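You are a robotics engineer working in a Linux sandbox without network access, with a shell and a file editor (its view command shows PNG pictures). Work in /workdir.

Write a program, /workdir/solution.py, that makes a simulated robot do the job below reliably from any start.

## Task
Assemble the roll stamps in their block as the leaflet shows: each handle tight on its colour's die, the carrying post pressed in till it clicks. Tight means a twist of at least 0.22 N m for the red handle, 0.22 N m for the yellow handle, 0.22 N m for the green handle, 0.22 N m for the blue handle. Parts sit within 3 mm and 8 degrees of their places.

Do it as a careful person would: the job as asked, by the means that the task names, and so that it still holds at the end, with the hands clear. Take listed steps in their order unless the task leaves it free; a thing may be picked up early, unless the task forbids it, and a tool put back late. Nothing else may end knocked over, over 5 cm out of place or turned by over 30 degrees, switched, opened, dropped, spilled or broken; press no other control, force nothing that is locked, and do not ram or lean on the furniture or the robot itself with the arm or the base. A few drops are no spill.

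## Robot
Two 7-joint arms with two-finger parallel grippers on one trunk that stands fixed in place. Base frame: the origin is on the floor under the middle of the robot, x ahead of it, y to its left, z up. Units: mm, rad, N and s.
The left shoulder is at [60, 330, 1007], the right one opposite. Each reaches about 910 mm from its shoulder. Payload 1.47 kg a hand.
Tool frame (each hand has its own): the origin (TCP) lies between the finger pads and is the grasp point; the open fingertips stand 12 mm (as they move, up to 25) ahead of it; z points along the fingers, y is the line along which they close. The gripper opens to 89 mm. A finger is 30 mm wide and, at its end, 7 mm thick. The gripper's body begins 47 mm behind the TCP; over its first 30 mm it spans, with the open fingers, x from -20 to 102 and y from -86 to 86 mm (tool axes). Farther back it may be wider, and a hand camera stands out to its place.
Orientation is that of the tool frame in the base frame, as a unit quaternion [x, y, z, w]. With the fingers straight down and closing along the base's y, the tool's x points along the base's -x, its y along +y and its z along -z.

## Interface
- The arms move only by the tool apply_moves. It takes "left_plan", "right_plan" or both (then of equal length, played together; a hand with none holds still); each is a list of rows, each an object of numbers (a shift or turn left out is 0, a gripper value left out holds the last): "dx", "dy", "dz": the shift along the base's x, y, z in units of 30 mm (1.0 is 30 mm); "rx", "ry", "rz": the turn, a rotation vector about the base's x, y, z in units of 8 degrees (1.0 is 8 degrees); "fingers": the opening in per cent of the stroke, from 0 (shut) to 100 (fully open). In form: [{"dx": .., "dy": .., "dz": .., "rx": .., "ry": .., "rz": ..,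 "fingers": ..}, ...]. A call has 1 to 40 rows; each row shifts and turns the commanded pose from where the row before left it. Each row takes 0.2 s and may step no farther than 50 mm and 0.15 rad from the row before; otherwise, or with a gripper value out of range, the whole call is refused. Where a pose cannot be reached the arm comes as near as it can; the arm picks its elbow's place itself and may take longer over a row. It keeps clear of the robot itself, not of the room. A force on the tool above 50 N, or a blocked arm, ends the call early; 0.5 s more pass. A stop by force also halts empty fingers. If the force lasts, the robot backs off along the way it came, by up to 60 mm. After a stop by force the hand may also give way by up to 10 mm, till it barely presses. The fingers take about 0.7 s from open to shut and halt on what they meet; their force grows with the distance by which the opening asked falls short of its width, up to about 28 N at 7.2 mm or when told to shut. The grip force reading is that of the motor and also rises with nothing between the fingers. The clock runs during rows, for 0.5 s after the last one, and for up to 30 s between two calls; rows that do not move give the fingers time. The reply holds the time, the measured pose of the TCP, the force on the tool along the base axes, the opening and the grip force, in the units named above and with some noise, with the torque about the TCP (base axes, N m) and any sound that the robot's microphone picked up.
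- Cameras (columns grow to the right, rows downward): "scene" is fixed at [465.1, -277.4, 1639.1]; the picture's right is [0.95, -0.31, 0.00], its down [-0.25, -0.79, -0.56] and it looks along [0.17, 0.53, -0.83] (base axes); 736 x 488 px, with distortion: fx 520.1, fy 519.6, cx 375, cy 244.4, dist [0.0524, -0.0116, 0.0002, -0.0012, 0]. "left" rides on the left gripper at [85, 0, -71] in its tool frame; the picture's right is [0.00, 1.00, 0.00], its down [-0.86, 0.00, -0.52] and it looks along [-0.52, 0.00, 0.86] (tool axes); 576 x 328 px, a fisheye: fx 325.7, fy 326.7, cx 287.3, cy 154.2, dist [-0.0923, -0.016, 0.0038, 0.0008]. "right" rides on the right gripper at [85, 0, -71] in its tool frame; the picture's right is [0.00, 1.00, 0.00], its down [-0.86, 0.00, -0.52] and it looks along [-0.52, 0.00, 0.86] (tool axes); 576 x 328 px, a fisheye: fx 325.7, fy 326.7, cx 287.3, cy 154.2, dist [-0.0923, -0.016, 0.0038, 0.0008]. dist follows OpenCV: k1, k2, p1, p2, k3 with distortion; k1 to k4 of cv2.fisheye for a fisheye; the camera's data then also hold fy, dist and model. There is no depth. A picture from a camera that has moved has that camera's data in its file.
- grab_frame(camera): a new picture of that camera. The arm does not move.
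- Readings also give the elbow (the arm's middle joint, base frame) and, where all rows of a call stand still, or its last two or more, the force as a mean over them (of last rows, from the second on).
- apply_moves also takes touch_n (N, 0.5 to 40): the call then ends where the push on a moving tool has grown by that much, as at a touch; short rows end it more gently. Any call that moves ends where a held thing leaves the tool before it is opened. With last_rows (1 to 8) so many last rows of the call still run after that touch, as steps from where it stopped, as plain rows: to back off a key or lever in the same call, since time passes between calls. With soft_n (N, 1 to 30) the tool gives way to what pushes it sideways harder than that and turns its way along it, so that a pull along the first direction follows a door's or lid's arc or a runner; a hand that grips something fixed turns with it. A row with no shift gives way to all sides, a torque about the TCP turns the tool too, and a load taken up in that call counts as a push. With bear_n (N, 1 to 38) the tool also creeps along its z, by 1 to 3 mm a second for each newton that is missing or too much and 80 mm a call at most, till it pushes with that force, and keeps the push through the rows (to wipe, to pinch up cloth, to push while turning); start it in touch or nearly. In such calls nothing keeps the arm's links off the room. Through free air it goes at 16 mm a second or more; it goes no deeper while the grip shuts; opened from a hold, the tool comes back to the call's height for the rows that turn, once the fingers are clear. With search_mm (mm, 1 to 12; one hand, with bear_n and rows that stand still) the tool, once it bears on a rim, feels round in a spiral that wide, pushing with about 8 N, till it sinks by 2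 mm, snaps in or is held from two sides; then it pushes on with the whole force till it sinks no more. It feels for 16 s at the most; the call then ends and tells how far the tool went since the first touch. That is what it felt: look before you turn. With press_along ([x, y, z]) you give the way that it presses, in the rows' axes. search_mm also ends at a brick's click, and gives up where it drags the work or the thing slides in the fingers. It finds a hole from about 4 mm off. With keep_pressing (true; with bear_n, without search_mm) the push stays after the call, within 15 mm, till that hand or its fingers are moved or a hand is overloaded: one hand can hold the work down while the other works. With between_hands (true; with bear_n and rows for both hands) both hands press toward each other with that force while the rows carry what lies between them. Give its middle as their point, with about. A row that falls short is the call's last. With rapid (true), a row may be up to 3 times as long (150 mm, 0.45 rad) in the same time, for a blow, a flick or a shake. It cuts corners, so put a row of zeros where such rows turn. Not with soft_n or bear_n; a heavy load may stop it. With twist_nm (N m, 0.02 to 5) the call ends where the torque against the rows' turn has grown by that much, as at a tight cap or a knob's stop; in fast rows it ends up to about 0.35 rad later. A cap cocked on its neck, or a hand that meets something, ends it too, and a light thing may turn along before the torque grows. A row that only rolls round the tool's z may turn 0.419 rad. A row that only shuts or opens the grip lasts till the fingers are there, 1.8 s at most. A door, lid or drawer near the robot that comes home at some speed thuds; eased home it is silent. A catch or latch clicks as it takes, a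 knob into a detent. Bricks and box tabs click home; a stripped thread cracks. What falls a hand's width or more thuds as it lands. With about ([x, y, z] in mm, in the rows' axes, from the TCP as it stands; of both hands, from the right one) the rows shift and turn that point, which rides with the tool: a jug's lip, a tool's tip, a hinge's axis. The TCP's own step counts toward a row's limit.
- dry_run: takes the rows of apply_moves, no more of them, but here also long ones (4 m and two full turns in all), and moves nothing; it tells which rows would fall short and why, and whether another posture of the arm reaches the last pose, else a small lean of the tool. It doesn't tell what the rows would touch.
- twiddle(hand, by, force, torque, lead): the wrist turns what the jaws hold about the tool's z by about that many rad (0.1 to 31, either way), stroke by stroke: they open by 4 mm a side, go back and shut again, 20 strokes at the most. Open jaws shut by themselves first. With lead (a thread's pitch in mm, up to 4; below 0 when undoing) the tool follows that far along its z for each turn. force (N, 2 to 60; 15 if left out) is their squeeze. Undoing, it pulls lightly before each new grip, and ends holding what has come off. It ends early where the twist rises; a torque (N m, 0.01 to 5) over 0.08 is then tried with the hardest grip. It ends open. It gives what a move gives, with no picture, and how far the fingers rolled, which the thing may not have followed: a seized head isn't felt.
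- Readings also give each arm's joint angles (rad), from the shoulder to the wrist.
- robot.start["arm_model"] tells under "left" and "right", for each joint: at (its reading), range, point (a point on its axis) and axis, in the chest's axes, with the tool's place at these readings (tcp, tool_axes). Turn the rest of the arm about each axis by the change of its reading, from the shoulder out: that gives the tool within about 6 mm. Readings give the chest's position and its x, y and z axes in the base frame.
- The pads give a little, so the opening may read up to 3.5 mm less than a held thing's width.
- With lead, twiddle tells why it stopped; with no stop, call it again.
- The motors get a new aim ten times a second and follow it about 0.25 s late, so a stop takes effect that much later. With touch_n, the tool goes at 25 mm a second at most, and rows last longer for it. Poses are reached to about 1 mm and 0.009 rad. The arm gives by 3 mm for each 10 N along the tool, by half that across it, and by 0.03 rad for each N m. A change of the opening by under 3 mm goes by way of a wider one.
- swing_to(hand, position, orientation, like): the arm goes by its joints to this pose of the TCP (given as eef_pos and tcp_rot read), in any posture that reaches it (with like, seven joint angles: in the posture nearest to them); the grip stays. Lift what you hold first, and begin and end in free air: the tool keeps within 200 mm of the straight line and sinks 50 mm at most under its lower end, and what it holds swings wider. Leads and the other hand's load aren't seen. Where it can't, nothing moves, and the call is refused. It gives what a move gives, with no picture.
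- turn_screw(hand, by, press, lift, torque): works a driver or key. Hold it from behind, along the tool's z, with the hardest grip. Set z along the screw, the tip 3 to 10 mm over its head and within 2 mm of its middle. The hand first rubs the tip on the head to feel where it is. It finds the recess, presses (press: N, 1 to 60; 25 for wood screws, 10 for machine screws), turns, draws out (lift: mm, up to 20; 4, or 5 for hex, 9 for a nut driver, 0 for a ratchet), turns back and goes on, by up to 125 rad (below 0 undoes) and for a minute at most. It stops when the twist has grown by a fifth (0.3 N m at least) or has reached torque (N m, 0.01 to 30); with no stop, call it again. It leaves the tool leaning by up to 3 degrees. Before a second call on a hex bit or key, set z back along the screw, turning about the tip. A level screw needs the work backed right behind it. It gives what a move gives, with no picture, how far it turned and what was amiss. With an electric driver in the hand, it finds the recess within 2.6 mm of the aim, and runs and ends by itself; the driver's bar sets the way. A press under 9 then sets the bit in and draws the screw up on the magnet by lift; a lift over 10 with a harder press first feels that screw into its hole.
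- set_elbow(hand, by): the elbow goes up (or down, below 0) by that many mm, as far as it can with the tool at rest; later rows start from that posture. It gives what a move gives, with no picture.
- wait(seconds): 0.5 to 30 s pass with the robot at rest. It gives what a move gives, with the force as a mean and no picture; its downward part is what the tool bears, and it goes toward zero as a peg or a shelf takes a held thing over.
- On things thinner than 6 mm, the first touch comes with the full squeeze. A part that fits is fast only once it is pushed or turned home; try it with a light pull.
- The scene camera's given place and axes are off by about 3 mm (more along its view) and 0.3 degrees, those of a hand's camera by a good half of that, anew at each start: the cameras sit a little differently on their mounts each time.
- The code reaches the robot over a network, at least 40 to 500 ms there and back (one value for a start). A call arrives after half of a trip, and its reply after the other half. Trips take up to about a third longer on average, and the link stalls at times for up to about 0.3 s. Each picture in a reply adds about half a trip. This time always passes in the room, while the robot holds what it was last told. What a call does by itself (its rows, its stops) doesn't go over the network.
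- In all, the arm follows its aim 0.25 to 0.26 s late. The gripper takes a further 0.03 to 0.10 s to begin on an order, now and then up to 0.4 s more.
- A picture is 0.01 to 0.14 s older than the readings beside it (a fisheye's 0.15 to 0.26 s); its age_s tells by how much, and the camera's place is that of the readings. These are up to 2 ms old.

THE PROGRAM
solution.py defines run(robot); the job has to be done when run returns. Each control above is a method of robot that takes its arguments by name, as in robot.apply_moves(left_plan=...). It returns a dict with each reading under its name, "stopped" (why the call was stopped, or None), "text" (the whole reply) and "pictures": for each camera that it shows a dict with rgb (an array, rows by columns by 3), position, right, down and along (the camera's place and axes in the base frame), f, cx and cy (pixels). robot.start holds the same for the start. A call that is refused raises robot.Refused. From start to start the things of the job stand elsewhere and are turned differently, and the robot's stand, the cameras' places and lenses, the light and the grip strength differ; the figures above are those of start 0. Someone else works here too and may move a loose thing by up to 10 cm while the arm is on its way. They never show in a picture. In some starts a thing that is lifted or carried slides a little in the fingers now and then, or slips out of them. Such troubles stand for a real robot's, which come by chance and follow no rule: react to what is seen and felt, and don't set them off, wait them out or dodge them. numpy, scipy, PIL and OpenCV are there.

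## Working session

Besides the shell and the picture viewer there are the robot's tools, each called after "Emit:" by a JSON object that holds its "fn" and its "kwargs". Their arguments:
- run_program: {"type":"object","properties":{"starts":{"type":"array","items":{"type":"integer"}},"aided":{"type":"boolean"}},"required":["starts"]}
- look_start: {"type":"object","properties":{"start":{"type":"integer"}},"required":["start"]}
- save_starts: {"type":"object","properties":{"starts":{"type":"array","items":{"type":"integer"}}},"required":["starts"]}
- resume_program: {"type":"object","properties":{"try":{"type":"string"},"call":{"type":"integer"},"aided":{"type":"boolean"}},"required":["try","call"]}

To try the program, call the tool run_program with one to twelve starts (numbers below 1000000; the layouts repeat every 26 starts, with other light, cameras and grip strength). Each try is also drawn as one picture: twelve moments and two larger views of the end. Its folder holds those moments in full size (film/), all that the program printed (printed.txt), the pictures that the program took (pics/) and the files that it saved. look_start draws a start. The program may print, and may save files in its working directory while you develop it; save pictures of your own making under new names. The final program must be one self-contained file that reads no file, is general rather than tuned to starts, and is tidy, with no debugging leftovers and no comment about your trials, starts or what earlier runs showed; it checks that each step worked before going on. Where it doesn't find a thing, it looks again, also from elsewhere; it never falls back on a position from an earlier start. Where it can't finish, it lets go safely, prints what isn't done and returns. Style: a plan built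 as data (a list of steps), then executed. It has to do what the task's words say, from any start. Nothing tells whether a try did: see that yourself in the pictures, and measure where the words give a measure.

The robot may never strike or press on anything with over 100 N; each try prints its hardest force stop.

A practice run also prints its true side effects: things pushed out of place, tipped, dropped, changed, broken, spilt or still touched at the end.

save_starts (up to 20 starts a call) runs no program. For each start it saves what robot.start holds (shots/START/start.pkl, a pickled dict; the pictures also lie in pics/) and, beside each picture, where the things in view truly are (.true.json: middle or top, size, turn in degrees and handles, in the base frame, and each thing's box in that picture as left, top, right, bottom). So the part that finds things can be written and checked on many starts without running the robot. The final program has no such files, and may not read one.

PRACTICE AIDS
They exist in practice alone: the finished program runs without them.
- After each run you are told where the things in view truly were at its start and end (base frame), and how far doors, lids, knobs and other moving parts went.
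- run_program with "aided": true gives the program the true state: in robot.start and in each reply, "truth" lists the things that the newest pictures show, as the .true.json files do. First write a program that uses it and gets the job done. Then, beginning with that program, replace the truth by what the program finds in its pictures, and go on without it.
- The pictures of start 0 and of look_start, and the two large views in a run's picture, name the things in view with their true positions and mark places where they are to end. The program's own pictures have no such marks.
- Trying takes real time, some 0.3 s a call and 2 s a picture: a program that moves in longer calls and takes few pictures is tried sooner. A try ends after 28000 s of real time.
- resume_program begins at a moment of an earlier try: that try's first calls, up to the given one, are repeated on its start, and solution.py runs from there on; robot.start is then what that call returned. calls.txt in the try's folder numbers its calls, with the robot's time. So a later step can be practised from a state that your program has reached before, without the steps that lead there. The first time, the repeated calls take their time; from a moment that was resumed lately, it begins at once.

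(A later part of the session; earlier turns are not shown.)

```bash
cd /workdir && cat src/c_hand.py
```

```text
# ---------------------------------------------------------------- the hand

STROKE = 89.0
PAD_LENGTH, PAD_HALF_WIDTH = 34.0, 15.0
SHOULDERS = {'left': np.array([60, 330, 1007.0]), 'right': np.array([60, -330, 1007.0])}
UPPER_ARM, FOREARM, FOREARM_SKEW = 297.7, 351.2, 12.75
WRIST_BEHIND, WRIST_ASIDE, ARM_RADIUS = 247.0, 76.0, 62.0
EASY_POSTURE = [0, 0.3, 0, 1.6, 0, 1.3, 0]
CAMERA, CAMERA_TILT = np.array([85, 0, -71.0]), 31.0


def pointing(yaw, lean):
    """The tool with its camera towards yaw and its fingers leaning from straight down that way."""
    return turn(Z, yaw) @ turn(Y, -lean) @ turn(X, 180)


def yaw_of(tools):
    return heading(tools[..., :3, 1]) + 90


def fingertip(opening):
    """How far the fingertips stand ahead of the TCP."""
    return np.sqrt(55 ** 2 - (35.47 - (STROKE - opening) / 2) ** 2) - 30.04


def gripper_boxes(*openings):
    """Low and high corners (tool frame) of boxes that hold the hand at all these openings."""
    inner, outer = min(openings) / 2, max(openings) / 2
    front, back = max(map(fingertip, openings)), min(map(fingertip, openings))
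    boxes = [((-31, -53, -150), (31, 53, -47)), ((30, -15, -125), (110, 15, -62)),
             ((-56, -17, -130), (-30, 17, -72)), ((-40, -40, -230), (40, 40, -150))]
    for thickness, near, far in [(7.5, 0, 20), (17, 18, 50), (32, 49, 66), (48, 65, 100)]:
        for low, high in [(inner, outer + thickness), (-outer - thickness, -inner)]:
            boxes.append(((-PAD_HALF_WIDTH, low, back - far), (PAD_HALF_WIDTH, high, front - near)))
    return np.array(boxes, float)


def gripper_points(*openings):
    """Points on the surface of the hand, close together near the fingertips."""
    points = []
    for low, high in gripper_boxes(*openings):
        spacing = 8 if high[2] > -20 else 17
        grid = box(*(np.linspace(a, b, 1 + int(np.ceil((b - a) / spacing))) for a, b in zip(low, high)))
        points.append(grid[(np.isclose(grid, low) | np.isclose(grid, high)).any(1)])
    return np.vstack(points)


def finger_blinds(tool, opening):
    """What the fingers hide from the hand's own camera."""
    return [(Solid(box(*np.transpose([low - 1.2, high + 1.2])), spacing=100), tool)
            for low, high in gripper_boxes(opening)[4:10]]


def arm_state(side, tools):
    """With the elbow up: the wrist's place, the reach that is left, and how far the tool is bent
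    down from the forearm (as a sine). Where it isn't bent down, the wrist would turn over."""
    axis = tools[..., :3, 2]
    back = tools[..., :3, 3] - WRIST_BEHIND * axis - SHOULDERS[side]
    forearm = unit(back)
    for _ in range(3):
        wrist = back - WRIST_ASIDE * unit(forearm - axis * (forearm * axis).sum(-1, keepdims=True))
        length, outward = np.linalg.norm(wrist, axis=-1, keepdims=True), unit(wrist * [1, 1, 0])
        drop = np.arccos(((FOREARM ** 2 + length ** 2 - UPPER_ARM ** 2) / (2 * FOREARM * length)).clip(-1, 1))
        pitch = np.arcsin(wrist[..., 2:] / length) - drop - np.radians(FOREARM_SKEW)
        forearm = outward * np.cos(pitch) + Z * np.sin(pitch)
    bend = (axis * (outward * np.sin(pitch) - Z * np.cos(pitch))).sum(-1)
    return wrist + SHOULDERS[side], UPPER_ARM + FOREARM - length[..., 0], bend


def wrist_turn(side, tools):
    """How far the tool is turned from having its camera straight away from the shoulder."""
    return wrapped(yaw_of(tools) - heading(tools[..., :3, 3] - SHOULDERS[side]))


def forearm_points(side, tools):
    """Points on the underside of the wrist and forearm."""
    wrist = arm_state(side, tools)[0][:, None]
    under = ARM_RADIUS * np.array([-Z, *(0.7 * (side_ - Z) for side_ in (X, -X, Y, -Y))])
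    return np.hstack([wrist + share * (SHOULDERS[side] - wrist) + under for share in (0, 0.08, 0.16, 0.24, 0.32)])


def between(side, start, end, step, step_degrees=8.0):
    """Poses from start to end; the wrist turns the way that keeps it off its joint's stop."""
    radial = [heading(tool[:3, 3] - SHOULDERS[side]) for tool in (start, end)]
    yaw = radial[1] + wrist_turn(side, end) - radial[0] - wrist_turn(side, start)
    rest = np.degrees(Rotation.from_matrix((turn(Z, -yaw) @ end)[:3, :3] @ start[:3, :3].T).as_rotvec())
    count = max(1, int(np.ceil(max(apart(start, end) / step, np.hypot(yaw, np.linalg.norm(rest)) / step_degrees))))
    poses = []
    for share in np.arange(1, count + 1) / count:
        pose = turn(Z, share * yaw) @ turn(rest, share) @ start
        pose[:3, 3] = start[:3, 3] + share * (end[:3, 3] - start[:3, 3])
        poses.append(pose)
    return poses


class Trouble(Exception):
    """Something went otherwise than planned; the step can be tried again."""


class Slip(Trouble):
    """The held part has fallen out of the fingers."""


class Hand:
    """One arm: where it was told to be (aim), where it is (tool) and what it holds."""

    def __init__(self, robot, side):
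        self.robot, self.side = robot, side
        self.sounds = []
        self.read(robot.start)
        self.aim = self.tool
        camera = np.eye(4)
        camera[:3] = np.transpose([robot.start['pictures'][side][key] for key in ('right', 'down', 'along', 'position')])
        self.mount = inverse(self.tool) @ camera
        self.part = self.hold = None    # the part in the fingers, and its pose in the tool frame
        self.seeming = None             # the pose in the tool frame that fits its picture best

    def read(self, reply):
        self.reply = reply
        self.tool = shift(*reply[f'{self.side}_eef_pos'])
        self.tool[:3, :3] = Rotation.from_quat(reply[f'{self.side}_tcp_rot']).as_matrix()
        self.width = reply[f'{self.side}_width']
        self.joints = list(reply[f'{self.side}_joint angles'])
        self.force = np.array(reply[f'{self.side}_contact_force'])
        self.torque = np.array(reply[f'{self.side}_ft_torque'])
        if reply.get('heard'):
            self.sounds.append(str(reply['heard']))

    @property
    def turned_over(self):
        return abs(self.joints[4]) > 1.9 or self.joints[5] < 0

    def rows(self, poses, opening=None):
        rows = []
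        for last, pose in zip([self.aim, *poses], poses):
            spin = np.degrees(Rotation.from_matrix(pose[:3, :3] @ last[:3, :3].T).as_rotvec())
            values = [*(pose - last)[:3, 3] / 30, *spin / 8]
            rows.append(dict(zip(('dx', 'dy', 'dz', 'rx', 'ry', 'rz'), map(float, values))))
            if opening is not None:
                rows[-1]['fingers'] = float(min(100, 100 * opening / STROKE))
        return {f'{self.side}_plan': rows}

    def follow(self, poses, opening=None, **options):
        """Moves through the poses, one a row. Returns why the move ended early, if it did."""
        for first in range(0, len(poses), 40):
            batch = poses[first:first + 40]
            self.read(self.robot.apply_moves(**self.rows(batch, opening), **options))
            stopped = self.reply['stopped']
            self.aim = self.tool if stopped else batch[-1]
            if stopped and 'left the tool' in stopped:
                raise Slip('the part slipped out of the fingers')
            if stopped and not options:
                raise Trouble(f'the {self.side} arm was stopped')
            if stopped:
                return stopped
        return None

    def go(self, goal, opening=None, step=30, via=()):
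        """Goes through free air to the goal, and once more if it hasn't quite arrived."""
        corners = [self.aim, *via, goal]
        poses = [pose for start, end in zip(corners, corners[1:]) for pose in between(self.side, start, end, step)]
        self.follow([*poses, goal], opening)
        if apart(self.tool, goal) > 2.5:
            self.relax()
            self.follow([*between(self.side, self.aim, goal, step), goal])
        if apart(self.tool, goal) > 5:
            raise Trouble(f'the {self.side} arm fell short')

    def rise(self, height):
        """Goes straight up, as far as the arm's reach allows."""
        heights = [step for step in np.linspace(0, height, 10) if arm_state(self.side, raised(self.aim, step))[1] > 1]
        self.go(raised(self.aim, max(heights, default=0)), step=15)

    def lower(self, goal, touch):
        """Goes slowly down to the goal, or till the tool touches. Returns the height that is left."""
        self.follow(between(self.side, self.aim, goal, 2), touch_n=touch)
        return self.tool[2, 3] - goal[2, 3]

    def bear_down(self, poses, force, **options):
        """Moves through the poses while pushing down."""
        self.follow(poses, bear_n=force, press_along=[0, 0, -1], **options)
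        self.relax()

    def set_fingers(self, opening):
        self.follow([self.aim], opening)

    def swing(self, goal, posture=EASY_POSTURE):
        self.read(self.robot.swing_to(hand=self.side, position=goal[:3, 3].tolist(), like=posture,
                                      orientation=Rotation.from_matrix(goal[:3, :3]).as_quat().tolist()))
        self.aim = goal

    def relax(self):
        """Makes the pose that the tool has the one it is told to have."""
        self.swing(self.tool, self.joints)

    def look(self, blinds=()):
        picture = self.robot.grab_frame(camera=self.side)['pictures'][self.side]
        return View(picture, self.tool @ self.mount, [*finger_blinds(self.tool, self.width), *blinds])
```

```bash
cd /workdir && cat src/d_plan.py src/e_find.py
```

```text
# ---------------------------------------------------------------- parts, grasps and room to move

HOVER = 60.0        # from this far above its grasp a part is looked at
SPARE_OPENING, TIGHT_OPENING = 16.0, 7.0
ANY_LEAN = range(-170, 181, 10)


@dataclass
class Faces:
    """Two opposite faces by which a part can be held."""
    yaw: float          # the fingers close along the part's y, turned by this
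    width: float
    low: float          # the heights between which the pads may bear
    high: float
    offset: float = 0.0
    leans: range = ANY_LEAN


@dataclass(eq=False)
class Part:
    name: str
    shape: Shape
    faces: list
    seat: np.ndarray    # where it belongs, in the block's frame
    depth: float        # how far it sinks from the mouth of its seat
    rests: list         # the ways it can lie on a table, upright first
    easy_lean: float    # up to this lean of the fingers it can be well seen and guided
    tip: float = 0.0    # set down with this tilt, it tips onto its foot by itself
    pose: np.ndarray = None
    certainty: float = 0.0
    last_seen: np.ndarray = None
    seated: bool = False
    barred: set = field(default_factory=set)    # grasps that didn't work from where it lies

    def resting(self, x, y, floor, attitude=np.eye(4)):
        """Its pose with this attitude, its middle at x, y and its lowest point on the floor."""
        middle, corners = carried(attitude, self.shape.middle), carried(attitude, self.shape.corners)
        return shift(x - middle[0], y - middle[1], floor - corners[:, 2].min()) @ attitude

    def alike(self):
        """The turns about its axis that leave the part looking the same."""
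        return np.array([turn(Z, yaw) for yaw in np.arange(0, 360, 360 / (self.shape.symmetry or 24))])

    def aligned(self, pose, like):
        """The same placing as pose, turned about the part's axis to come nearest to like."""
        relative = pose[:3, :3].T @ like[:3, :3]
        yaw = np.degrees(np.arctan2(relative[1, 0] - relative[0, 1], relative[0, 0] + relative[1, 1]))
        pitch = 360 / self.shape.symmetry if self.shape.symmetry else 1e-6
        return pose @ turn(Z, pitch * round(yaw / pitch))


def make_parts():
    parts, upright = [], np.eye(4)
    for colour, (x, sides, radius) in POCKETS.items():
        flat = radius * np.cos(np.pi / sides)
        far = radius if sides % 2 else flat
        faces = [Faces(yaw, flat + far, low, DIE_TOP, (far - flat) / 2, leans) for yaw in (0, 180)[:1 + sides % 2]
                 for low, leans in [(14.5, range(-30, 31, 10)), (3, ANY_LEAN)]]
        on_stud = 180 - np.degrees(np.arctan2(STUD_TOP - DIE_TOP, flat - STUD_RADIUS))
        top = POCKET_FLOOR + DIE_TOP
        parts += [Part(f'{colour} die', DIES[colour], faces, shift(x, 0, POCKET_FLOOR), 12,
                       [upright, turn(X, 90), turn(X, on_stud)], 15, 45),
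                  Part(f'{colour} ferrule', FERRULE, [Faces(0, 25, 2, FERRULE_TOP)], shift(x, 0, top), 19,
                       [upright, turn(Y, 90)], 20, 45),
                  Part(f'{colour} handle', HANDLES[colour], [Faces(0, 34, 42, 52)], shift(x, 0, top + 15), 4,
                       [upright, turn(Y, 84)], 15)]
    bar = [Faces(0, 54, 111, 123), Faces(90, 16, 111, 123)]
    return parts + [Part('post', POST, bar, shift(0, 0, POCKET_FLOOR) @ turn(Z, 90), 12, [upright, turn(Y, 89)], 20)]


@dataclass(eq=False)
class Grasp:
    key: tuple          # the yaw of the faces and the lean
    tool: np.ndarray    # the tool's pose in the part's frame
    width: float
    opening: float
    cost: float


def grasp_at(faces, lean, depth, aside=0.0):
    """The tool with the middle of the faces depth behind its tips, aside towards their lower corner."""
    return (shift(0, faces.offset, (faces.low + faces.high) / 2) @ pointing(faces.yaw, lean)
            @ shift(aside * np.sign(lean), 0, depth - fingertip(faces.width)))


def grasps_of(part, spare):
    """The ways to hold a part, with the fingers opening by spare more than its width."""
    grasps, upright = [], part.pose[2, 2] > 0.95
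    for faces in part.faces:
        for lean, aside in product(faces.leans, (0, 5, 10)):
            if (aside and not 0 < abs(lean) < 60) or (upright and abs(lean) > 60):
                continue
            slant = np.radians(min(abs(lean), 60))
            shallow = ((faces.high - faces.low) / 2 - (PAD_HALF_WIDTH - aside) * np.sin(slant)) / np.cos(slant)
            for depth in (shallow, 7, 12, 17) if abs(lean) < 90 else (7, 12):
                tool = grasp_at(faces, lean, depth, aside)
                x, _, z = carried(inverse(tool), box([0], [0], np.linspace(faces.low, faces.high, 40))).T
                behind = fingertip(faces.width) - z
                overlap = (faces.high - faces.low) * np.mean((abs(x) < PAD_HALF_WIDTH) & (behind > 0) & (behind < PAD_LENGTH))
                body, skin = gripper_boxes(faces.width)[:3], carried(inverse(tool), part.shape.skin)[:, None]
                if overlap > 4.5 and not np.all((skin > body[:, 0] - 4) & (skin < body[:, 1] + 4), 2).any():
                    cost = (0.5 * max(0, 9 - overlap) + 0.008 * aside ** 2 + 0.05 * abs(depth - 14)
                            + (min(abs(lean), 50) / 50) ** 2)
                    grasps.append(Grasp((faces.yaw, lean), tool, faces.width, min(STROKE, faces.width + spare), cost))
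    return grasps


class Room:
    """The height of everything on the table, for keeping the hands clear of it."""

    CELL, CORNER, SIZE = 2.0, np.array([300, -500]), (500, 650)

    def __init__(self, solids):
        heights = np.full(self.SIZE, TABLE, np.float32)
        for solid, pose in solids:
            corners = self.cells(carried(pose, solid.corners))
            (i, j), (k, m) = corners.min(0), corners.max(0) + 1
            cells = box(range(i, k), range(j, m), [0])[:, :2] * self.CELL + self.CORNER
            normals = solid.planes[:, :3] @ pose[:3, :3].T
            rise = normals[:, 2] + 1e-9
            levels = (normals @ pose[:3, 3] - solid.planes[:, 3] - cells @ normals[:, :2].T) / rise
            top, bottom = levels[:, rise > 0].min(1), levels[:, rise < 0].max(1)
            heights[i:k, j:m] = np.maximum(heights[i:k, j:m], np.where(top > bottom, top, 0).reshape(k - i, m - j))
        self.tight, self.easy, self.wide = (
            cv2.dilate(heights, cv2.getStructuringElement(cv2.MORPH_ELLIPSE, (size, size))) for size in (5, 9, 17))

    def cells(self, points):
        return np.rint((points[..., :2] - self.CORNER) / self.CELL).astype(int).clip(0, np.array(self.SIZE) - 1)

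    def clearances(self, side, tools, points, *maps):
        """How high above each map the arm and these points of the tool stay, for each pose."""
        points = np.hstack([points @ tools[:, :3, :3].transpose(0, 2, 1) + tools[:, None, :3, 3], forearm_points(side, tools)])
        cells = self.cells(points)
        return [(points[..., 2] - heights[cells[..., 0], cells[..., 1]]).min(1) for heights in maps]

    def costs(self, side, tools, openings, rise=HOVER, least=1.5):
        """How awkward each pose of the tool is; infinite where it is out of reach or hits something."""
        spare, bend = np.minimum(arm_state(side, tools)[1:], arm_state(side, raised(tools, rise))[1:])
        wrist, lean = abs(wrist_turn(side, tools)), np.degrees(np.arccos(-tools[:, 2, 2].clip(-1, 1)))
        costs = 25 / np.maximum(spare, 1) + (wrist / 120) ** 2 + (lean / 45) ** 2 + 12 * abs(tools[:, 2, 1])
        costs[(spare < 3) | (bend < 0.13) | (wrist > 160) | (lean > 80) | (abs(tools[:, 2, 1]) > 0.55)] = np.inf
        possible = np.isfinite(costs)
        if possible.any():
            tight, easy = self.clearances(side, tools[possible], gripper_points(*openings), self.tight, self.easy)
            costs[possible] += np.where(tight < least, np.inf, 1.5 * (easy < least) + 0.3 * (tight < least + 1))
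        return costs


def options(room, part, pose, grasps):
    """For each hand and grasp: the cost of holding the part at this pose, and the best tool pose."""
    costs, tools = [], []
    for side in SHOULDERS:
        poses = pose @ part.alike() @ np.array([grasp.tool for grasp in grasps])[:, None]
        table = np.empty(poses.shape[:2])
        for openings in {(grasp.width, grasp.opening) for grasp in grasps}:
            which = np.array([grasp.width == openings[0] for grasp in grasps])
            table[which] = room.costs(side, poses[which].reshape(-1, 4, 4), openings).reshape(which.sum(), -1)
        costs += [table.min(1) + [grasp.cost / 2 for grasp in grasps]]
        tools += [poses[np.arange(len(grasps)), table.argmin(1)]]
    return np.concatenate(costs), np.concatenate(tools)


def free_spots(room, part, count):
    """Places in front of the robot where the part can be put down, the roomiest first."""
    gaps = cv2.distanceTransform((room.tight == TABLE).astype(np.uint8), cv2.DIST_L2, 5) * room.CELL
    spots = box(np.arange(570, 700, 10), np.arange(-190, 520, 10), [TABLE])
    gap = np.minimum(gaps[tuple(room.cells(spots).T)], 75) - 0.02 * abs(spots[:, 0] - 610)
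    chosen = []
    for index in np.argsort(-gap):
        if gap[index] > 36 and all(np.linalg.norm(spots[index] - other) > 70 for other in chosen):
            chosen.append(spots[index])
    return sorted(chosen, key=lambda spot: abs(spot[1] - 0.6 * part.pose[1, 3]))[:count]


@dataclass
class Transfer:
    side: str
    grasp: Grasp
    pick: np.ndarray        # the tool's pose at the part
    place: np.ndarray       # the part's pose where it is let go
    ending: str             # 'seat', 'rest', or 'tip' where the part then tips onto its foot


def plan_transfer(room, part, seat, seating_side, spare):
    """The first move on the easiest way to the seat, which may lead over rests on the table; or None."""
    grasps = grasps_of(part, spare)
    choices = list(product(SHOULDERS, grasps))
    (first, picks), (last, seats) = (options(room, part, pose, grasps) for pose in (part.pose, seat))
    first[[(side, grasp.key) in part.barred for side, grasp in choices]] = np.inf
    last += [(max(0, abs(grasp.key[1]) - part.easy_lean) / 5) ** 2 if side == seating_side else np.inf
             for side, grasp in choices]
    never = np.full(len(choices), np.inf)
    stops = [(first, never, None, None), (never, last, seats, 'seat')]      # costs to take and to put

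    def easiest(bound):
        taking, putting = (np.array([stop[k] for stop in stops]) for k in (0, 1))
        totals, previous = dijkstra((putting[:, None] + taking).min(2) + 4, indices=1, return_predecessors=True)
        if totals[0] < bound:
            _, costs, tools, ending = stops[previous[0]]
            best = (first + costs).argmin()
            side, grasp = choices[best]
            return Transfer(side, grasp, picks[best], tools[best] @ inverse(grasp.tool), ending)

    if np.isinf(first).all() or easiest(10):
        return easiest(10)
    spots = free_spots(room, part, 5)
    for spot in spots:
        costs, tools = options(room, part, part.resting(*spot), grasps)
        stops.append((costs, costs, tools, 'rest'))
    if part.pose[2, 2] > 0.95 or easiest(22):
        return easiest(np.inf)
    lying = min(part.rests[1:], key=lambda rest: abs(rest[2, 2] - part.pose[2, 2]))
    for (spot, standing), yaw in product(zip(spots[:2], stops[2:4]), range(0, 360, 45)):
        costs, tools = options(room, part, part.resting(*spot, turn(Z, yaw) @ lying), grasps)
        stops.append((costs, costs, tools, 'rest'))
        if part.tip:
            stops.append((standing[0] + 1, *options(room, part, part.resting(*spot, turn(Z, yaw) @ turn(Y, part.tip)), grasps), 'tip'))
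    return easiest(np.inf)


def longest_turn(room, side, pose, tool, openings):
    """Holding a round part at pose by tool: where the longest clockwise turn starts, and its length."""
    yaws = np.arange(135, -136, -5) - wrist_turn(side, pose @ tool)
    free = np.isfinite(room.costs(side, np.array([pose @ turn(Z, yaw) @ tool for yaw in yaws]), openings, 25, 4))
    runs = [run for run in np.split(yaws, np.flatnonzero(np.diff(free)) + 1)[int(not free[0])::2]]
    run = max(runs, key=len, default=[0])
    return run[0], run[0] - run[-1]


def viewpoint(room, side, target, distance, yaws):
    """The easiest pose from which the hand's camera has the target in its free view, or None."""
    sight = turn(Y, 6 - CAMERA_TILT)[:3, 2]
    radial = heading(target - SHOULDERS[side])
    tools = np.array([shift(*target) @ pointing(radial + yaw, lean) @ shift(*-(CAMERA + distance * sight))
                      for yaw, lean in product(yaws, range(-10, 71, 10))])
    costs = room.costs(side, tools, [STROKE], rise=20, least=25) + (1 + tools[:, 2, 2])
    return tools[costs.argmin()] if np.isfinite(costs.min()) else None


# ---------------------------------------------------------------- finding things

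DOUBTFUL, LIKELY, SURE, PLAIN = 0.35, 0.5, 0.62, 0.75    # scores of a pose in a picture
WORK_AREA = np.array([[470, -340], [1020, 640]])

# Patches (x from, x to, y from, y to) that are white (1) or not white (-1) around a thing.
BLOCK_PATTERN = ([((-188, 188, -60, 60), -1), ((-168, 168, -43, 43), 1)]
                 + [((x - 20, x + 20, -20, 20), -1) for x, _, _ in POCKETS.values()])
LEAFLET_PATTERN = [((-25, 30, -245, 245), -1), ((0, 60, -210, 210), 1)]


def find_pattern(views, pattern, height, yaws):
    """The pose on the table at which the pattern best fits what is white at this height."""
    cell = 4.0
    xs, ys = np.arange(400, 1250, cell), np.arange(-450, 750, cell)
    points, white, looks = box(xs, ys, [height]), 0, 1e-6
    for view in views:
        seen = view.sees(points)
        u, v = np.rint(view.project(points)).clip(0, view.size - 1).astype(int).T
        white, looks = white + seen * (2.0 * view.colours['white'][v, u] - 1), looks + seen
    white = (white / looks).reshape(len(xs), len(ys)).astype(np.float32)
    around, best = span(260, cell), (-np.inf, None)
    for yaw in yaws:
        x, y, _ = carried(turn(Z, -yaw), box(around, around, [0])).T
        kernel = np.zeros(len(x), np.float32)
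        for (x0, x1, y0, y1), value in pattern:
            kernel[(x > x0) & (x < x1) & (y > y0) & (y < y1)] = value
        fit = cv2.filter2D(white, -1, kernel.reshape(len(around), -1), borderType=cv2.BORDER_CONSTANT)
        i, j = np.unravel_index(fit.argmax(), fit.shape)
        if fit[i, j] > best[0]:
            best = fit[i, j], shift(xs[i], ys[j], TABLE) @ turn(Z, yaw)
    return best[1]


def best_match(views, shape, poses, reach):
    """The score and pose of a large thing, from the view that shows the most of it."""
    view = max(views, key=lambda view: view.outline(shape, poses[0])[2].sum())
    return match(view, shape, [pose @ turn(Z, yaw) for pose in poses for yaw in span(3, 1)], reach)


def match_blob(view, part, pixel, area, floor, rest):
    """The score and pose of the part, if it made this patch of colour while resting that way."""
    x, y, _ = view.ground(pixel, carried(part.resting(0, 0, floor, rest), part.shape.middle)[2])
    if not np.all((WORK_AREA[0] < (x, y)) & ((x, y) < WORK_AREA[1])):
        return 0, None
    yaws = np.arange(0, 360 / (part.shape.symmetry or 360), 8) if rest[2, 2] == 1 else np.arange(0, 360, 12)
    poses = [part.resting(x, y, floor, turn(Z, yaw) @ rest) for yaw in yaws]
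    outline = view.project(carried(poses[0], part.shape.solids[0].corners)).astype(np.float32)
    if not 0.25 < area / (cv2.contourArea(cv2.convexHull(outline)) + 1) < 1.9:
        return 0, None
    return match(view, part.shape, poses, 7)


def sightings(view, kinds, block):
    """(score, shape, pose, eye) for each way in which one of these parts explains a patch of colour."""
    found = []
    for colour in {part.shape.colour for part in kinds}:
        for pixel, area in view.blobs(colour):
            floors = [TABLE]
            if np.all(abs(carried(inverse(block), view.ground(pixel, TABLE + BLOCK_TOP + 12))[:2]) < (178, 53)):
                floors += [TABLE + BLOCK_TOP]
            best = 0
            for rest, part, floor in product(range(3), kinds, floors):
                if part.shape.colour == colour and rest < len(part.rests) and not (rest and best > PLAIN):
                    score, pose = match_blob(view, part, pixel, area, floor, part.rests[rest])
                    best = max(best, score)
                    if score > LIKELY:
                        found.append((score - 0.04 * bool(rest), part.shape, pose, view.eye))
    return found


def crossings(views, colour):
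    """Points where the sight lines to patches of a colour meet, those that most views agree on first."""
    lines = [(view.eye, unit(view.ground(pixel, TABLE) - view.eye)) for view in views for pixel, _ in view.blobs(colour)]
    points = []
    for (a, u), (b, v) in combinations(lines, 2):
        if angle(u, v) > 10 and np.linalg.norm(a - b) > 1:
            s, t = np.linalg.lstsq(np.c_[u, -v], b - a, rcond=None)[0]
            point = (a + s * u + b + t * v) / 2
            if np.linalg.norm(a + s * u - point) < 5 and TABLE < point[2] < TABLE + 140:
                points.append(point)
    points, found = np.array(points), []
    while len(points):
        close = np.linalg.norm(points[:, None] - points, axis=2) < 15
        group = close[close.sum(1).argmax()]
        found.append(np.median(points[group], axis=0))
        points = points[~group]
    return found


def sighting_at(views, shape, point):
    """The best sighting of a shape with its middle near the point, whatever its attitude."""
    views = sorted((view for view in views if view.sees(point[None])[0]), key=lambda view: view.pixel_size(point))[:3]
    if len(views) < 2:
        return 0.0, shape, shift(*point), point + Z
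    rolls = np.arange(0, 360 / (shape.symmetry or 360), 15)
    poses = [shift(*point) @ turn(Z, yaw) @ turn(Y, tilt) @ turn(Z, roll - yaw) @ shift(*-shape.middle)
             for tilt in range(0, 166, 15) for yaw in np.arange(0, 360, 15 / max(np.sin(np.radians(tilt)), 0.04)) for roll in rolls]
    poses = [pose for pose in poses if carried(pose, shape.corners)[:, 2].min() > TABLE - 9]
    offsets = box(span(6, 1.5), span(6, 1.5), [0])
    scores = [sum(view.edge_scores(shape, pose, offsets @ view.camera[:3, :3].T).max() for view in views[:2]) for pose in poses]
    results = [(0.0, shift(*point))]
    for index in np.argsort(scores)[-8:]:
        pose, around = poses[index], box(*[span(6, 1.5)] * 3)
        pose = shift(*around[sum(view.edge_scores(shape, pose, around) for view in views).argmax()]) @ pose
        for _ in range(2):
            pose = refine(views, shape, pose, np.eye(6))
        results.append((np.mean([view.score(shape, pose) for view in views]), pose))
    score, pose = max(results, key=lambda result: result[0])
    return score, shape, pose, views[0].eye
```

```bash
cd /workdir && cat src/f_job.py
```

```text
# ---------------------------------------------------------------- the job

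PARKED = {side: shift(500, 1.3 * shoulder[1], 1060) @ pointing(0, 0) for side, shoulder in SHOULDERS.items()}
SURVEY = [('right', 600, -80, 0, 32), ('right', 780, -60, 0, 42),      # hand, x, y, yaw, lean
          ('left', 600, 460, 0, 32), ('left', 790, 450, 0, 42), ('left', 790, 200, 0, 42), ('left', 610, 200, 0, 35)]
SECOND_SURVEY = [('left', 620, 90, -30, 25), ('left', 740, 260, -10, 30), ('left', 640, 350, 40, 20),
                 ('left', 740, 500, 20, 30), ('right', 720, -40, 25, 30), ('right', 620, -190, -20, 25)]
CALIBRATION = [(210, (130, 110, 90)), (200, (70, 50)), (290, (0,)),     # distance, yaws to choose from
               (170, (0,)), (200, (-70, -50)), (210, (-130, -110, -90))]
SURVEY_HEIGHT = 985.0
TRAVEL_GAP = 22.0
PITCH, THREAD_LENGTH = 1.3, 5.0
SNUG, TIGHT = 0.1, (0.30, 0.27, 0.245)     # N m; the highest that the pads can pass on is used


def note(*words):
    pass


class Job:
    def __init__(self, robot):
        self.robot = robot
        self.hands = {side: Hand(robot, side) for side in SHOULDERS}
        self.parts = {part.name: part for part in make_parts()}
        self.block = self.leaflet = self.stand = None
        self.main = None            # the hand that works at the block
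        self.busy = None            # the hand that is out over the table
        self.phantoms = []          # places where a closer look did not show the part
        self.block_doubted = self.block_confirmed = False

    @property
    def loose(self):
        return [part for part in self.parts.values() if not part.seated]

    @property
    def seated(self):
        return [part for part in self.parts.values() if part.seated]

    def solids(self, parts):
        """(solid, pose) for the fixed things and for these parts, as far as they are known."""
        things = [(BLOCK, self.block), (LEAFLET, self.leaflet), (STAND, self.stand)]
        things += [(part.shape, part.pose) for part in parts]
        return [(solid, pose) for shape, pose in things if pose is not None for solid in shape.solids]

    def room(self, without=None):
        return Room(self.solids(part for part in self.parts.values() if part is not without))

    def assembly(self):
        """The shape of the block with what is seated in it."""
        return Shape(BLOCK.solids + [solid.placed(inverse(self.block) @ part.pose)
                                     for part in self.seated for solid in part.shape.solids], marks=BLOCK.marks)

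    # ------------------------------------------------------------ moving about

    def use(self, side):
        """The hand of that side, once the other one is out of its way."""
        if self.busy is not self.hands[side]:
            self.clear_hands()
        self.busy = self.hands[side]
        return self.busy

    def travel(self, hand, goal, opening=None):
        """Goes to the goal, up and over whatever stands in the way."""
        points = gripper_points(hand.width, opening or hand.width)
        if hand.part:
            points = np.vstack([points, carried(hand.hold, hand.part.shape.skin)])
        room = self.room(without=hand.part)
        way = np.array([hand.aim, *between(hand.side, hand.aim, goal, 10, 4)])
        lack = TRAVEL_GAP - room.clearances(hand.side, way, points, room.wide)[0]
        level = (way[:, 2, 3] + lack).max()
        via = [raised(pose, max(0, level - pose[2, 3])) for pose in (hand.aim, goal)] if lack.max() > 0 else []
        hand.go(goal, opening, via=via)

    def look_from(self, side, tool):
        hand = self.use(side)
        self.travel(hand, tool, STROKE)
        return hand.look()

    def survey_views(self, stations):
        for side, x, y, yaw, lean in stations:
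            yield self.look_from(side, shift(x, y, SURVEY_HEIGHT) @ pointing(yaw, lean))

    def closer_views(self):
        """Views of the places where parts are unsure or were last seen, then of all the table."""
        for part, (distance, yaw) in product(self.loose, [(230, 0), (300, 45)]):
            near = part.last_seen if part.pose is None else carried(part.pose, part.shape.middle)
            if part.certainty < SURE and near is not None:
                tools = {side: viewpoint(self.room(), side, near, distance, [yaw, -yaw]) for side in SHOULDERS}
                sides = [side for side in SHOULDERS if tools[side] is not None]
                if sides:
                    side = min(sides, key=lambda side: self.hands[side] is not self.busy)
                    yield self.look_from(side, tools[side])
        yield from self.survey_views(SECOND_SURVEY)

    # ------------------------------------------------------------ seeing where things are

    def find_block(self, views):
        rough = find_pattern(views, BLOCK_PATTERN, TABLE + BLOCK_TOP, np.arange(0, 180, 3))
        poses = [rough, rough @ turn(Z, 180)]
        if self.block is not None:
            poses = [min(poses, key=lambda pose: angle(pose[:3, 0], self.block[:3, 0]))]
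        shape = self.assembly()
        score, pose = max((best_match(views, shape, [pose], 8) for pose in poses), key=lambda result: result[0])
        note('block', score, pose)
        if score > DOUBTFUL:
            self.move_block(pose)
        return score > DOUBTFUL

    def move_block(self, pose):
        for part in self.seated:
            part.pose = pose @ inverse(self.block) @ part.pose
        self.block = pose

    def measure_block(self, view):
        """Measures the block anew from close by."""
        score, pose = match(view, self.assembly(), [self.block], 3)
        note('measure block', score, inverse(self.block) @ pose)
        if score > DOUBTFUL:
            self.move_block(pose)
        elif not self.block_confirmed:
            self.block_doubted = True
            raise Trouble('the block is not where it was')

    def sightings_in(self, view):
        view.blinds += [(solid, pose) for solid, pose in self.solids(self.seated) if pose is not self.stand]
        return sightings(view, {part.shape: part for part in self.loose}.values(), self.block)

    def assign(self, found):
        """Gives each loose part the pose of its best sighting, or none."""
        def belief(score, shape, pose, _):
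            middle = carried(pose, shape.middle)
            return score - 0.2 * sum(np.linalg.norm(middle - phantom) < 12 for phantom in self.phantoms)

        def explained(point, eye, gap):
            return any(np.linalg.norm(carried(other.pose, other.shape.skin) - point, axis=1).min() < gap
                       or not other.shape.unhidden(*(carried(inverse(other.pose), p) for p in (point[None], eye)))[0]
                       for other in self.parts.values() if other.pose is not None)

        for part in self.loose:
            part.pose, part.certainty = None, 0.0
        for sighting in sorted(found, key=lambda sighting: -belief(*sighting)):
            _, shape, pose, eye = sighting
            middle = carried(pose, shape.middle)
            part = next((part for part in self.loose if part.shape is shape and part.pose is None), None)
            if part and not explained(middle, eye, 0.3 * np.ptp(shape.corners[:, 0]) + 6):
                if part.last_seen is not None and np.linalg.norm(middle - part.last_seen) > 8:
                    part.barred = set()
                if shape is POST and pose[2, 2] > 0.9:
                    self.stand = pose if self.stand is None else self.stand
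                    pose = raised(pose, STAND_FLOOR * (apart(pose, self.stand) < 15))
                part.pose, part.certainty = pose, belief(*sighting)

    def sight(self, hand, part, reach):
        """Measures from close by where the part lies. Returns the view."""
        pose, middle = part.pose, carried(part.pose, part.shape.middle)
        view = hand.look()
        score, seen = match(view, part.shape, [twisted(pose, np.r_[0, 0, 0, 0, 0, yaw], middle) for yaw in (0, -6, 6)], reach)
        note('sight', part.name, score, inverse(pose) @ part.aligned(seen, pose))
        if score < LIKELY - 0.08:
            part.pose = None
            self.phantoms.append(middle)
            raise Trouble(f'the {part.name} is not where it was seen')
        part.pose = part.aligned(seen, pose)
        return view

    def check_hold(self, hand, view):
        """Measures how the part sits in the fingers. Returns whether it has slid."""
        shape, pose = hand.part.shape, hand.tool @ hand.seeming
        pads = carried(hand.tool, fingertip(hand.width) * Z - 8 * Z)
        slides = np.array([np.r_[-Z, 0, 0, 0], np.r_[np.cross(hand.tool[:3, 1], carried(pose, shape.middle) - pads) * np.pi / 180, hand.tool[:3, 1]]])
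        tries = [twisted(pose, np.array([down, pitch]) @ slides, carried(pose, shape.middle))
                 for down, pitch in product(np.arange(-1, 9, 0.7), span(10, 1.5))]
        seen = refine([view], shape, max(tries, key=lambda pose: view.edge_scores(shape, pose, np.zeros((1, 3)))[0]), slides)
        expected = match(view, shape, [pose], 0.3, np.c_[hand.tool[:3, :2].T, np.zeros((2, 3))])
        score, before = view.score(shape, seen), max(view.score(shape, pose), expected[0] * (apart(expected[1], pose) < 0.7))
        change = np.linalg.norm(carried(seen, shape.corners) - carried(pose, shape.corners), axis=1).max()
        note('hold', hand.part.name, before, score, change, inverse(pose) @ seen)
        if max(score, before) < DOUBTFUL:
            raise Trouble(f'the {hand.part.name} does not show in the fingers')
        slid = change > 1.5 and score > before + 0.1
        if slid:
            hand.hold = inverse(hand.tool) @ seen @ inverse(hand.seeming) @ hand.hold
            hand.seeming = inverse(hand.tool) @ seen
        return slid

    def check_seated(self, hand, part):
        """Looks whether the part that was just let go sits in its place."""
        score, seen = match(hand.look(self.solids(self.seated)), part.shape, [part.pose], 1.5)
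        note('seated', part.name, score, inverse(part.pose) @ part.aligned(seen, part.pose))
        if score < LIKELY - 0.08 or apart(seen, part.pose) > 2.5:
            part.pose, part.last_seen = None, carried(part.pose, part.shape.middle)
            raise Trouble(f'the {part.name} does not sit in its place')
        part.seated, self.block_confirmed = True, False

    # ------------------------------------------------------------ taking and putting

    def pick(self, hand, part, transfer):
        grasp = transfer.grasp
        part.pose = transfer.pick @ inverse(grasp.tool)
        self.travel(hand, raised(transfer.pick, HOVER), grasp.opening)
        self.sight(hand, part, 8)
        hand.go(raised(part.pose @ grasp.tool, 24), step=15)
        self.sight(hand, part, 4)
        if hand.lower(part.pose @ grasp.tool, 6) < 2.5:
            hand.set_fingers(0)
        try:
            if abs(hand.width - grasp.width + 1) > 3.5:
                part.pose = None
                part.barred.add((hand.side, grasp.key))
                raise Trouble(f'the fingers did not get hold of the {part.name}')
            view = self.sight(hand, part, 4)
        except Trouble:
            self.release(hand, grasp.opening)
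            raise
        hand.part, hand.hold = part, inverse(hand.tool) @ part.pose
        hand.seeming = inverse(hand.tool) @ refine([view], part.shape, part.pose, np.eye(6)[[0, 1, 2, 5]])
        note('picked', part.name, hand.width, hand.hold, inverse(hand.hold) @ hand.seeming)

    def release(self, hand, opening):
        hand.set_fingers(opening)
        hand.part = None
        hand.rise(45)

    def bring_over(self, hand, place, gap):
        """Carries the held part to gap above the place and makes sure how it is held. Returns the view."""
        room = self.room(without=hand.part)
        for first in (True, False, False):
            goal = place @ inverse(hand.hold)
            if np.isinf(room.costs(hand.side, goal[None], [hand.width, hand.width + 8], gap, -3.5)[0]):
                raise Trouble(f'the {hand.part.name} sits badly in the fingers')
            if first and apart(hand.aim, goal) > gap + 6:
                self.travel(hand, raised(goal, gap + 15))
            hand.go(raised(goal, gap), step=10)
            view = hand.look()
            if not self.check_hold(hand, view):
                break
        view.blinds += [(solid, hand.tool @ hand.hold) for solid in hand.part.shape.solids]
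        return view

    def put_down(self, hand, place):
        part = hand.part
        self.bring_over(hand, place, 12)
        hand.lower(raised(place @ inverse(hand.hold), -4), 2.5)
        part.pose, part.barred = place, set()
        self.release(hand, hand.width + SPARE_OPENING)

    def insert(self, hand, part, place):
        """Lowers the held part into or onto its seat. Returns whether it sank in; it is still held."""
        for _ in range(3):
            self.measure_block(self.bring_over(hand, part.aligned(self.block @ part.seat, place), part.depth + 7))
            part.pose = part.aligned(self.block @ part.seat, place)
            goal = part.pose @ inverse(hand.hold)
            hand.go(raised(goal, part.depth + 6), step=10)
            left = hand.lower(raised(goal, -2), 4) - 2
            note('lowered', part.name, left, hand.force, inverse(goal) @ hand.tool)
            if left > part.depth - 2:
                if self.check_hold(hand, hand.look()):
                    continue
                hand.bear_down([hand.aim] * 5, 8, search_mm=4)
            elif left > 1.5:
                hand.lower(raised(goal, -3), 10)
            note('sunk', hand.tool[2, 3] - goal[2, 3], inverse(goal) @ hand.tool)
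            if hand.tool[2, 3] - goal[2, 3] < part.depth - 2:
                return True
        return False

    def fetch(self, part):
        """Takes the part up for its seat, by way of the table where one grasp won't do."""
        for _ in range(4):
            if part.pose is None:
                raise Trouble(f'the {part.name} was not found')
            part.last_seen = carried(part.pose, part.shape.middle)
            transfer = plan_transfer(self.room(without=part), part, self.block @ part.seat, self.main.side)
            note('plan', part.name, transfer.side, transfer.grasp.key, transfer.final, transfer.pick, transfer.place)
            hand = self.use(transfer.side)
            self.pick(hand, part, transfer)
            if transfer.final:
                return transfer.place
            self.put_down(hand, transfer.place)
        raise Trouble(f'the {part.name} could not be brought to the block')

    def put_aside(self, hand):
        """Sets the held part down on a free spot, tilted as it is now."""
        part, room = hand.part, self.room(without=hand.part)
        part.pose = hand.tool @ hand.hold
        places = []
        for spot, yaw in product(free_spots(room, part, 6), range(0, 360, 20)):
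            pose = turn(Z, yaw) @ part.pose
            middle, lowest = carried(pose, part.shape.middle), carried(pose, part.shape.corners)[:, 2].min()
            places.append(shift(*spot - [middle[0], middle[1], lowest]) @ pose)
        costs = room.costs(hand.side, np.array(places) @ inverse(hand.hold), [hand.width, hand.width + SPARE_OPENING], least=-2)
        self.travel(hand, raised(places[costs.argmin()] @ inverse(hand.hold), 25))
        hand.lower(raised(hand.aim, -32), 2.5)
        part.pose, part.last_seen = None, carried(places[costs.argmin()], part.shape.middle)
        self.release(hand, hand.width + SPARE_OPENING)

    # ------------------------------------------------------------ the steps

    def get_ready(self):
        for hand in self.hands.values():
            hand.swing(PARKED[hand.side])

    def survey(self):
        """Finds the block, the leaflet and the loose parts."""
        views = list(self.survey_views(SURVEY))
        if not self.find_block(views):
            views += self.survey_views(SECOND_SURVEY)
            if not self.find_block(views):
                raise Trouble('the block was not found')
        self.block_confirmed, self.block_doubted = self.block_doubted, False
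        self.main = self.main or self.hands[min(SHOULDERS, key=lambda side: np.linalg.norm(self.block[:3, 3] - SHOULDERS[side]))]
        if self.leaflet is None:
            for view in views:
                view.blinds += self.solids([])
            self.leaflet = best_match(views, LEAFLET, [find_pattern(views, LEAFLET_PATTERN, TABLE, span(50, 2.5))], 12)[1]
        found = [sighting for view in views for sighting in self.sightings_in(view)]
        self.assign(found)
        closer = self.closer_views()
        while min(part.certainty for part in self.loose) < SURE and (view := next(closer, None)):
            note('unsure', [(part.name, part.certainty) for part in self.loose if part.certainty < SURE])
            found += self.sightings_in(view)
            self.assign(found)
        for part in self.loose:
            note('found', part.name, part.certainty, part.pose)

    def calibrate_camera(self):
        """Looks at the block from several sides to learn how the working hand's camera sits."""
        room, middle = self.room(), carried(self.block, np.array([0, 0, BLOCK_TOP]))
        stations = [viewpoint(room, self.main.side, middle, distance, yaws) for distance, yaws in CALIBRATION]
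        views = [self.look_from(self.main.side, tool) for tool in stations if tool is not None]
        block, correction = calibrate(views, best_match(views, BLOCK, [self.block], 10)[1])
        note('calibrated', len(views), [view.score(BLOCK, block) for view in views], block, correction)
        if len(views) < 3 or min(view.score(BLOCK, block) for view in views) < LIKELY:
            self.block_doubted = True
            raise Trouble('the block could not be measured')
        self.block, self.main.mount = block, self.main.mount @ correction

    def place_part(self, name):
        part, hand = self.parts[name], self.main
        place = self.fetch(part)
        hand.sounds.clear()
        if not self.insert(hand, part, place):
            raise Trouble(f'the {name} did not go into its seat')
        self.release(hand, hand.width + 12)
        self.check_seated(hand, part)

    def start_handle(self, name):
        """Sets the handle on its stud and turns it, pressing lightly, till the thread has taken."""
        part, hand = self.parts[name], self.main
        place = self.fetch(part)
        start, length = longest_turn(self.room(without=part), hand.side, place, inverse(hand.hold), [hand.width, hand.width + 12])
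        spare = max(0, length - 140) / 2
        self.insert(hand, part, place @ turn(Z, start - spare))
        pose = hand.aim @ hand.hold
        hand.bear_down([pose @ turn(Z, -yaw) @ inverse(hand.hold) for yaw in np.arange(0, length - 2 * spare + 1, 6)], 5)
        note('started', length, inverse(part.pose) @ hand.tool @ hand.hold, hand.force)
        self.release(hand, hand.width + 12)
        self.check_seated(hand, part)

    def tighten_handle(self, name):
        """Turns the handle stroke by stroke till it is snug, then up to the twist asked for."""
        part, hand = self.parts[name], self.use(self.main.side)
        faces, opening = part.faces[0], part.faces[0].width + 11
        room, pose = self.room(without=part), raised(self.block @ part.seat, -THREAD_LENGTH / 2)
        tools = [grasp_at(faces, lean, fingertip(faces.width)) for lean in range(0, 46, 5)]
        strokes = [(tool, *longest_turn(room, hand.side, raised(pose, -2), tool, [faces.width, opening])) for tool in tools]
        tool, start, length = max(strokes, key=lambda stroke: min(stroke[2], 200) - angle(stroke[0][:3, 2], -Z))
        note('stroke', name, angle(tool[:3, 2], -Z), start, length)

        def at(yaw, sunk=0.0):
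            return raised(pose, -sunk) @ turn(Z, start - yaw) @ tool

        def stroke(most, step, twist):
            """One grip and turn, and back with open fingers. Returns whether the twist was reached."""
            hand.set_fingers(0)
            note('grip', hand.width, hand.force, hand.reply[f'{hand.side}_gripper_force'], inverse(hand.aim) @ hand.tool)
            if abs(hand.width - faces.width) > 4:
                self.release(hand, opening)
                raise Trouble(f'the fingers did not get hold of the {name}')
            stopped = hand.follow([at(yaw, PITCH * yaw / 360) for yaw in np.arange(step, most + 1, step)], twist_nm=twist)
            turned = (yaw_of(at(0)) - yaw_of(hand.tool) + 20) % 360 - 20
            note('turned', turned, twist, stopped and stopped[:60], hand.force, hand.torque)
            hand.set_fingers(opening)
            hand.follow([at(yaw) for yaw in np.linspace(turned, 0, 2 + int(abs(turned) / 8))])
            return bool(stopped)

        self.travel(hand, raised(at(0), 45), opening)
        hand.go(at(0), step=10)
        snug = any(stroke(length, 8, SNUG) for _ in range(int(2 * 360 * THREAD_LENGTH / PITCH / length)))
        tight = snug and any(stroke(min(length, 44), 2, twist) for twist in TIGHT)
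        hand.rise(45)
        if not tight:
            raise Trouble(f'the {name} did not come tight')
        part.pose = raised(self.block @ part.seat, -THREAD_LENGTH)

    def press_post(self, name):
        """Presses on the post's bar with the shut fingers, unless it has clicked already."""
        part, hand = self.parts[name], self.use(self.main.side)
        if not hand.sounds:
            top = carried(part.pose, part.shape.corners[:, 2].max() * Z)
            tools = np.array([shift(*top) @ pointing(heading(part.pose[:3, 0]) + yaw, lean) @ shift(z=-fingertip(0))
                              for yaw, lean in product(range(0, 360, 90), range(0, 21, 5))])
            tool = tools[self.room(without=part).costs(hand.side, tools, [0], 25).argmin()]
            self.travel(hand, raised(tool, 25), 0)
            hand.set_fingers(0)
            hand.lower(raised(tool, -3), 4)
            hand.bear_down([hand.aim] * 12, 20)
            note('pressed', hand.sounds, inverse(tool) @ hand.tool)
            hand.rise(30)
        if not hand.sounds:
            raise Trouble('the post did not click')

    def clear_hands(self):
        hand = self.busy
        if hand:
            self.travel(hand, PARKED[hand.side])
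            hand.swing(PARKED[hand.side])
            self.busy = None

    def recover(self, trouble):
        """Frees the working hand and looks around, so that the step can be tried again."""
        hand = self.busy
        if hand:
            hand.relax()
            if hand.part and (isinstance(trouble, Slip) or hand.width < 3):
                hand.part.pose, hand.part.last_seen, hand.part = None, np.r_[hand.tool[:2, 3], TABLE], None
            hand.rise(40)
            if hand.turned_over:
                hand.rise(SURVEY_HEIGHT - hand.tool[2, 3])
                hand.swing(hand.aim)
            if hand.part:
                self.put_aside(hand)
        if self.main and (self.block_doubted or any(part.pose is None for part in self.loose)):
            self.survey()


PLAN = ([('get_ready',), ('survey',), ('calibrate_camera',)]
        + [('place_part', f'{colour} die') for colour in COLOURS]
        + [('place_part', f'{colour} ferrule') for colour in COLOURS]
        + [(action, f'{colour} handle') for colour in COLOURS for action in ('start_handle', 'tighten_handle')]
        + [('place_part', 'post'), ('press_post', 'post'), ('clear_hands',)])
TRIES = 8


def run(robot):
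    job = Job(robot)
    for number, (action, *arguments) in enumerate(PLAN):
        trouble = None
        for _ in range(TRIES):
            try:
                note('STEP', action, *arguments)
                if trouble:
                    job.recover(trouble)
                getattr(job, action)(*arguments)
                break
            except (Trouble, robot.Refused) as error:
                note('TROUBLE', error)
                trouble = error
        else:
            print(f'Stopped, as {trouble}. Not done:', '; '.join(' '.join(step) for step in PLAN[number:]))
            return
```

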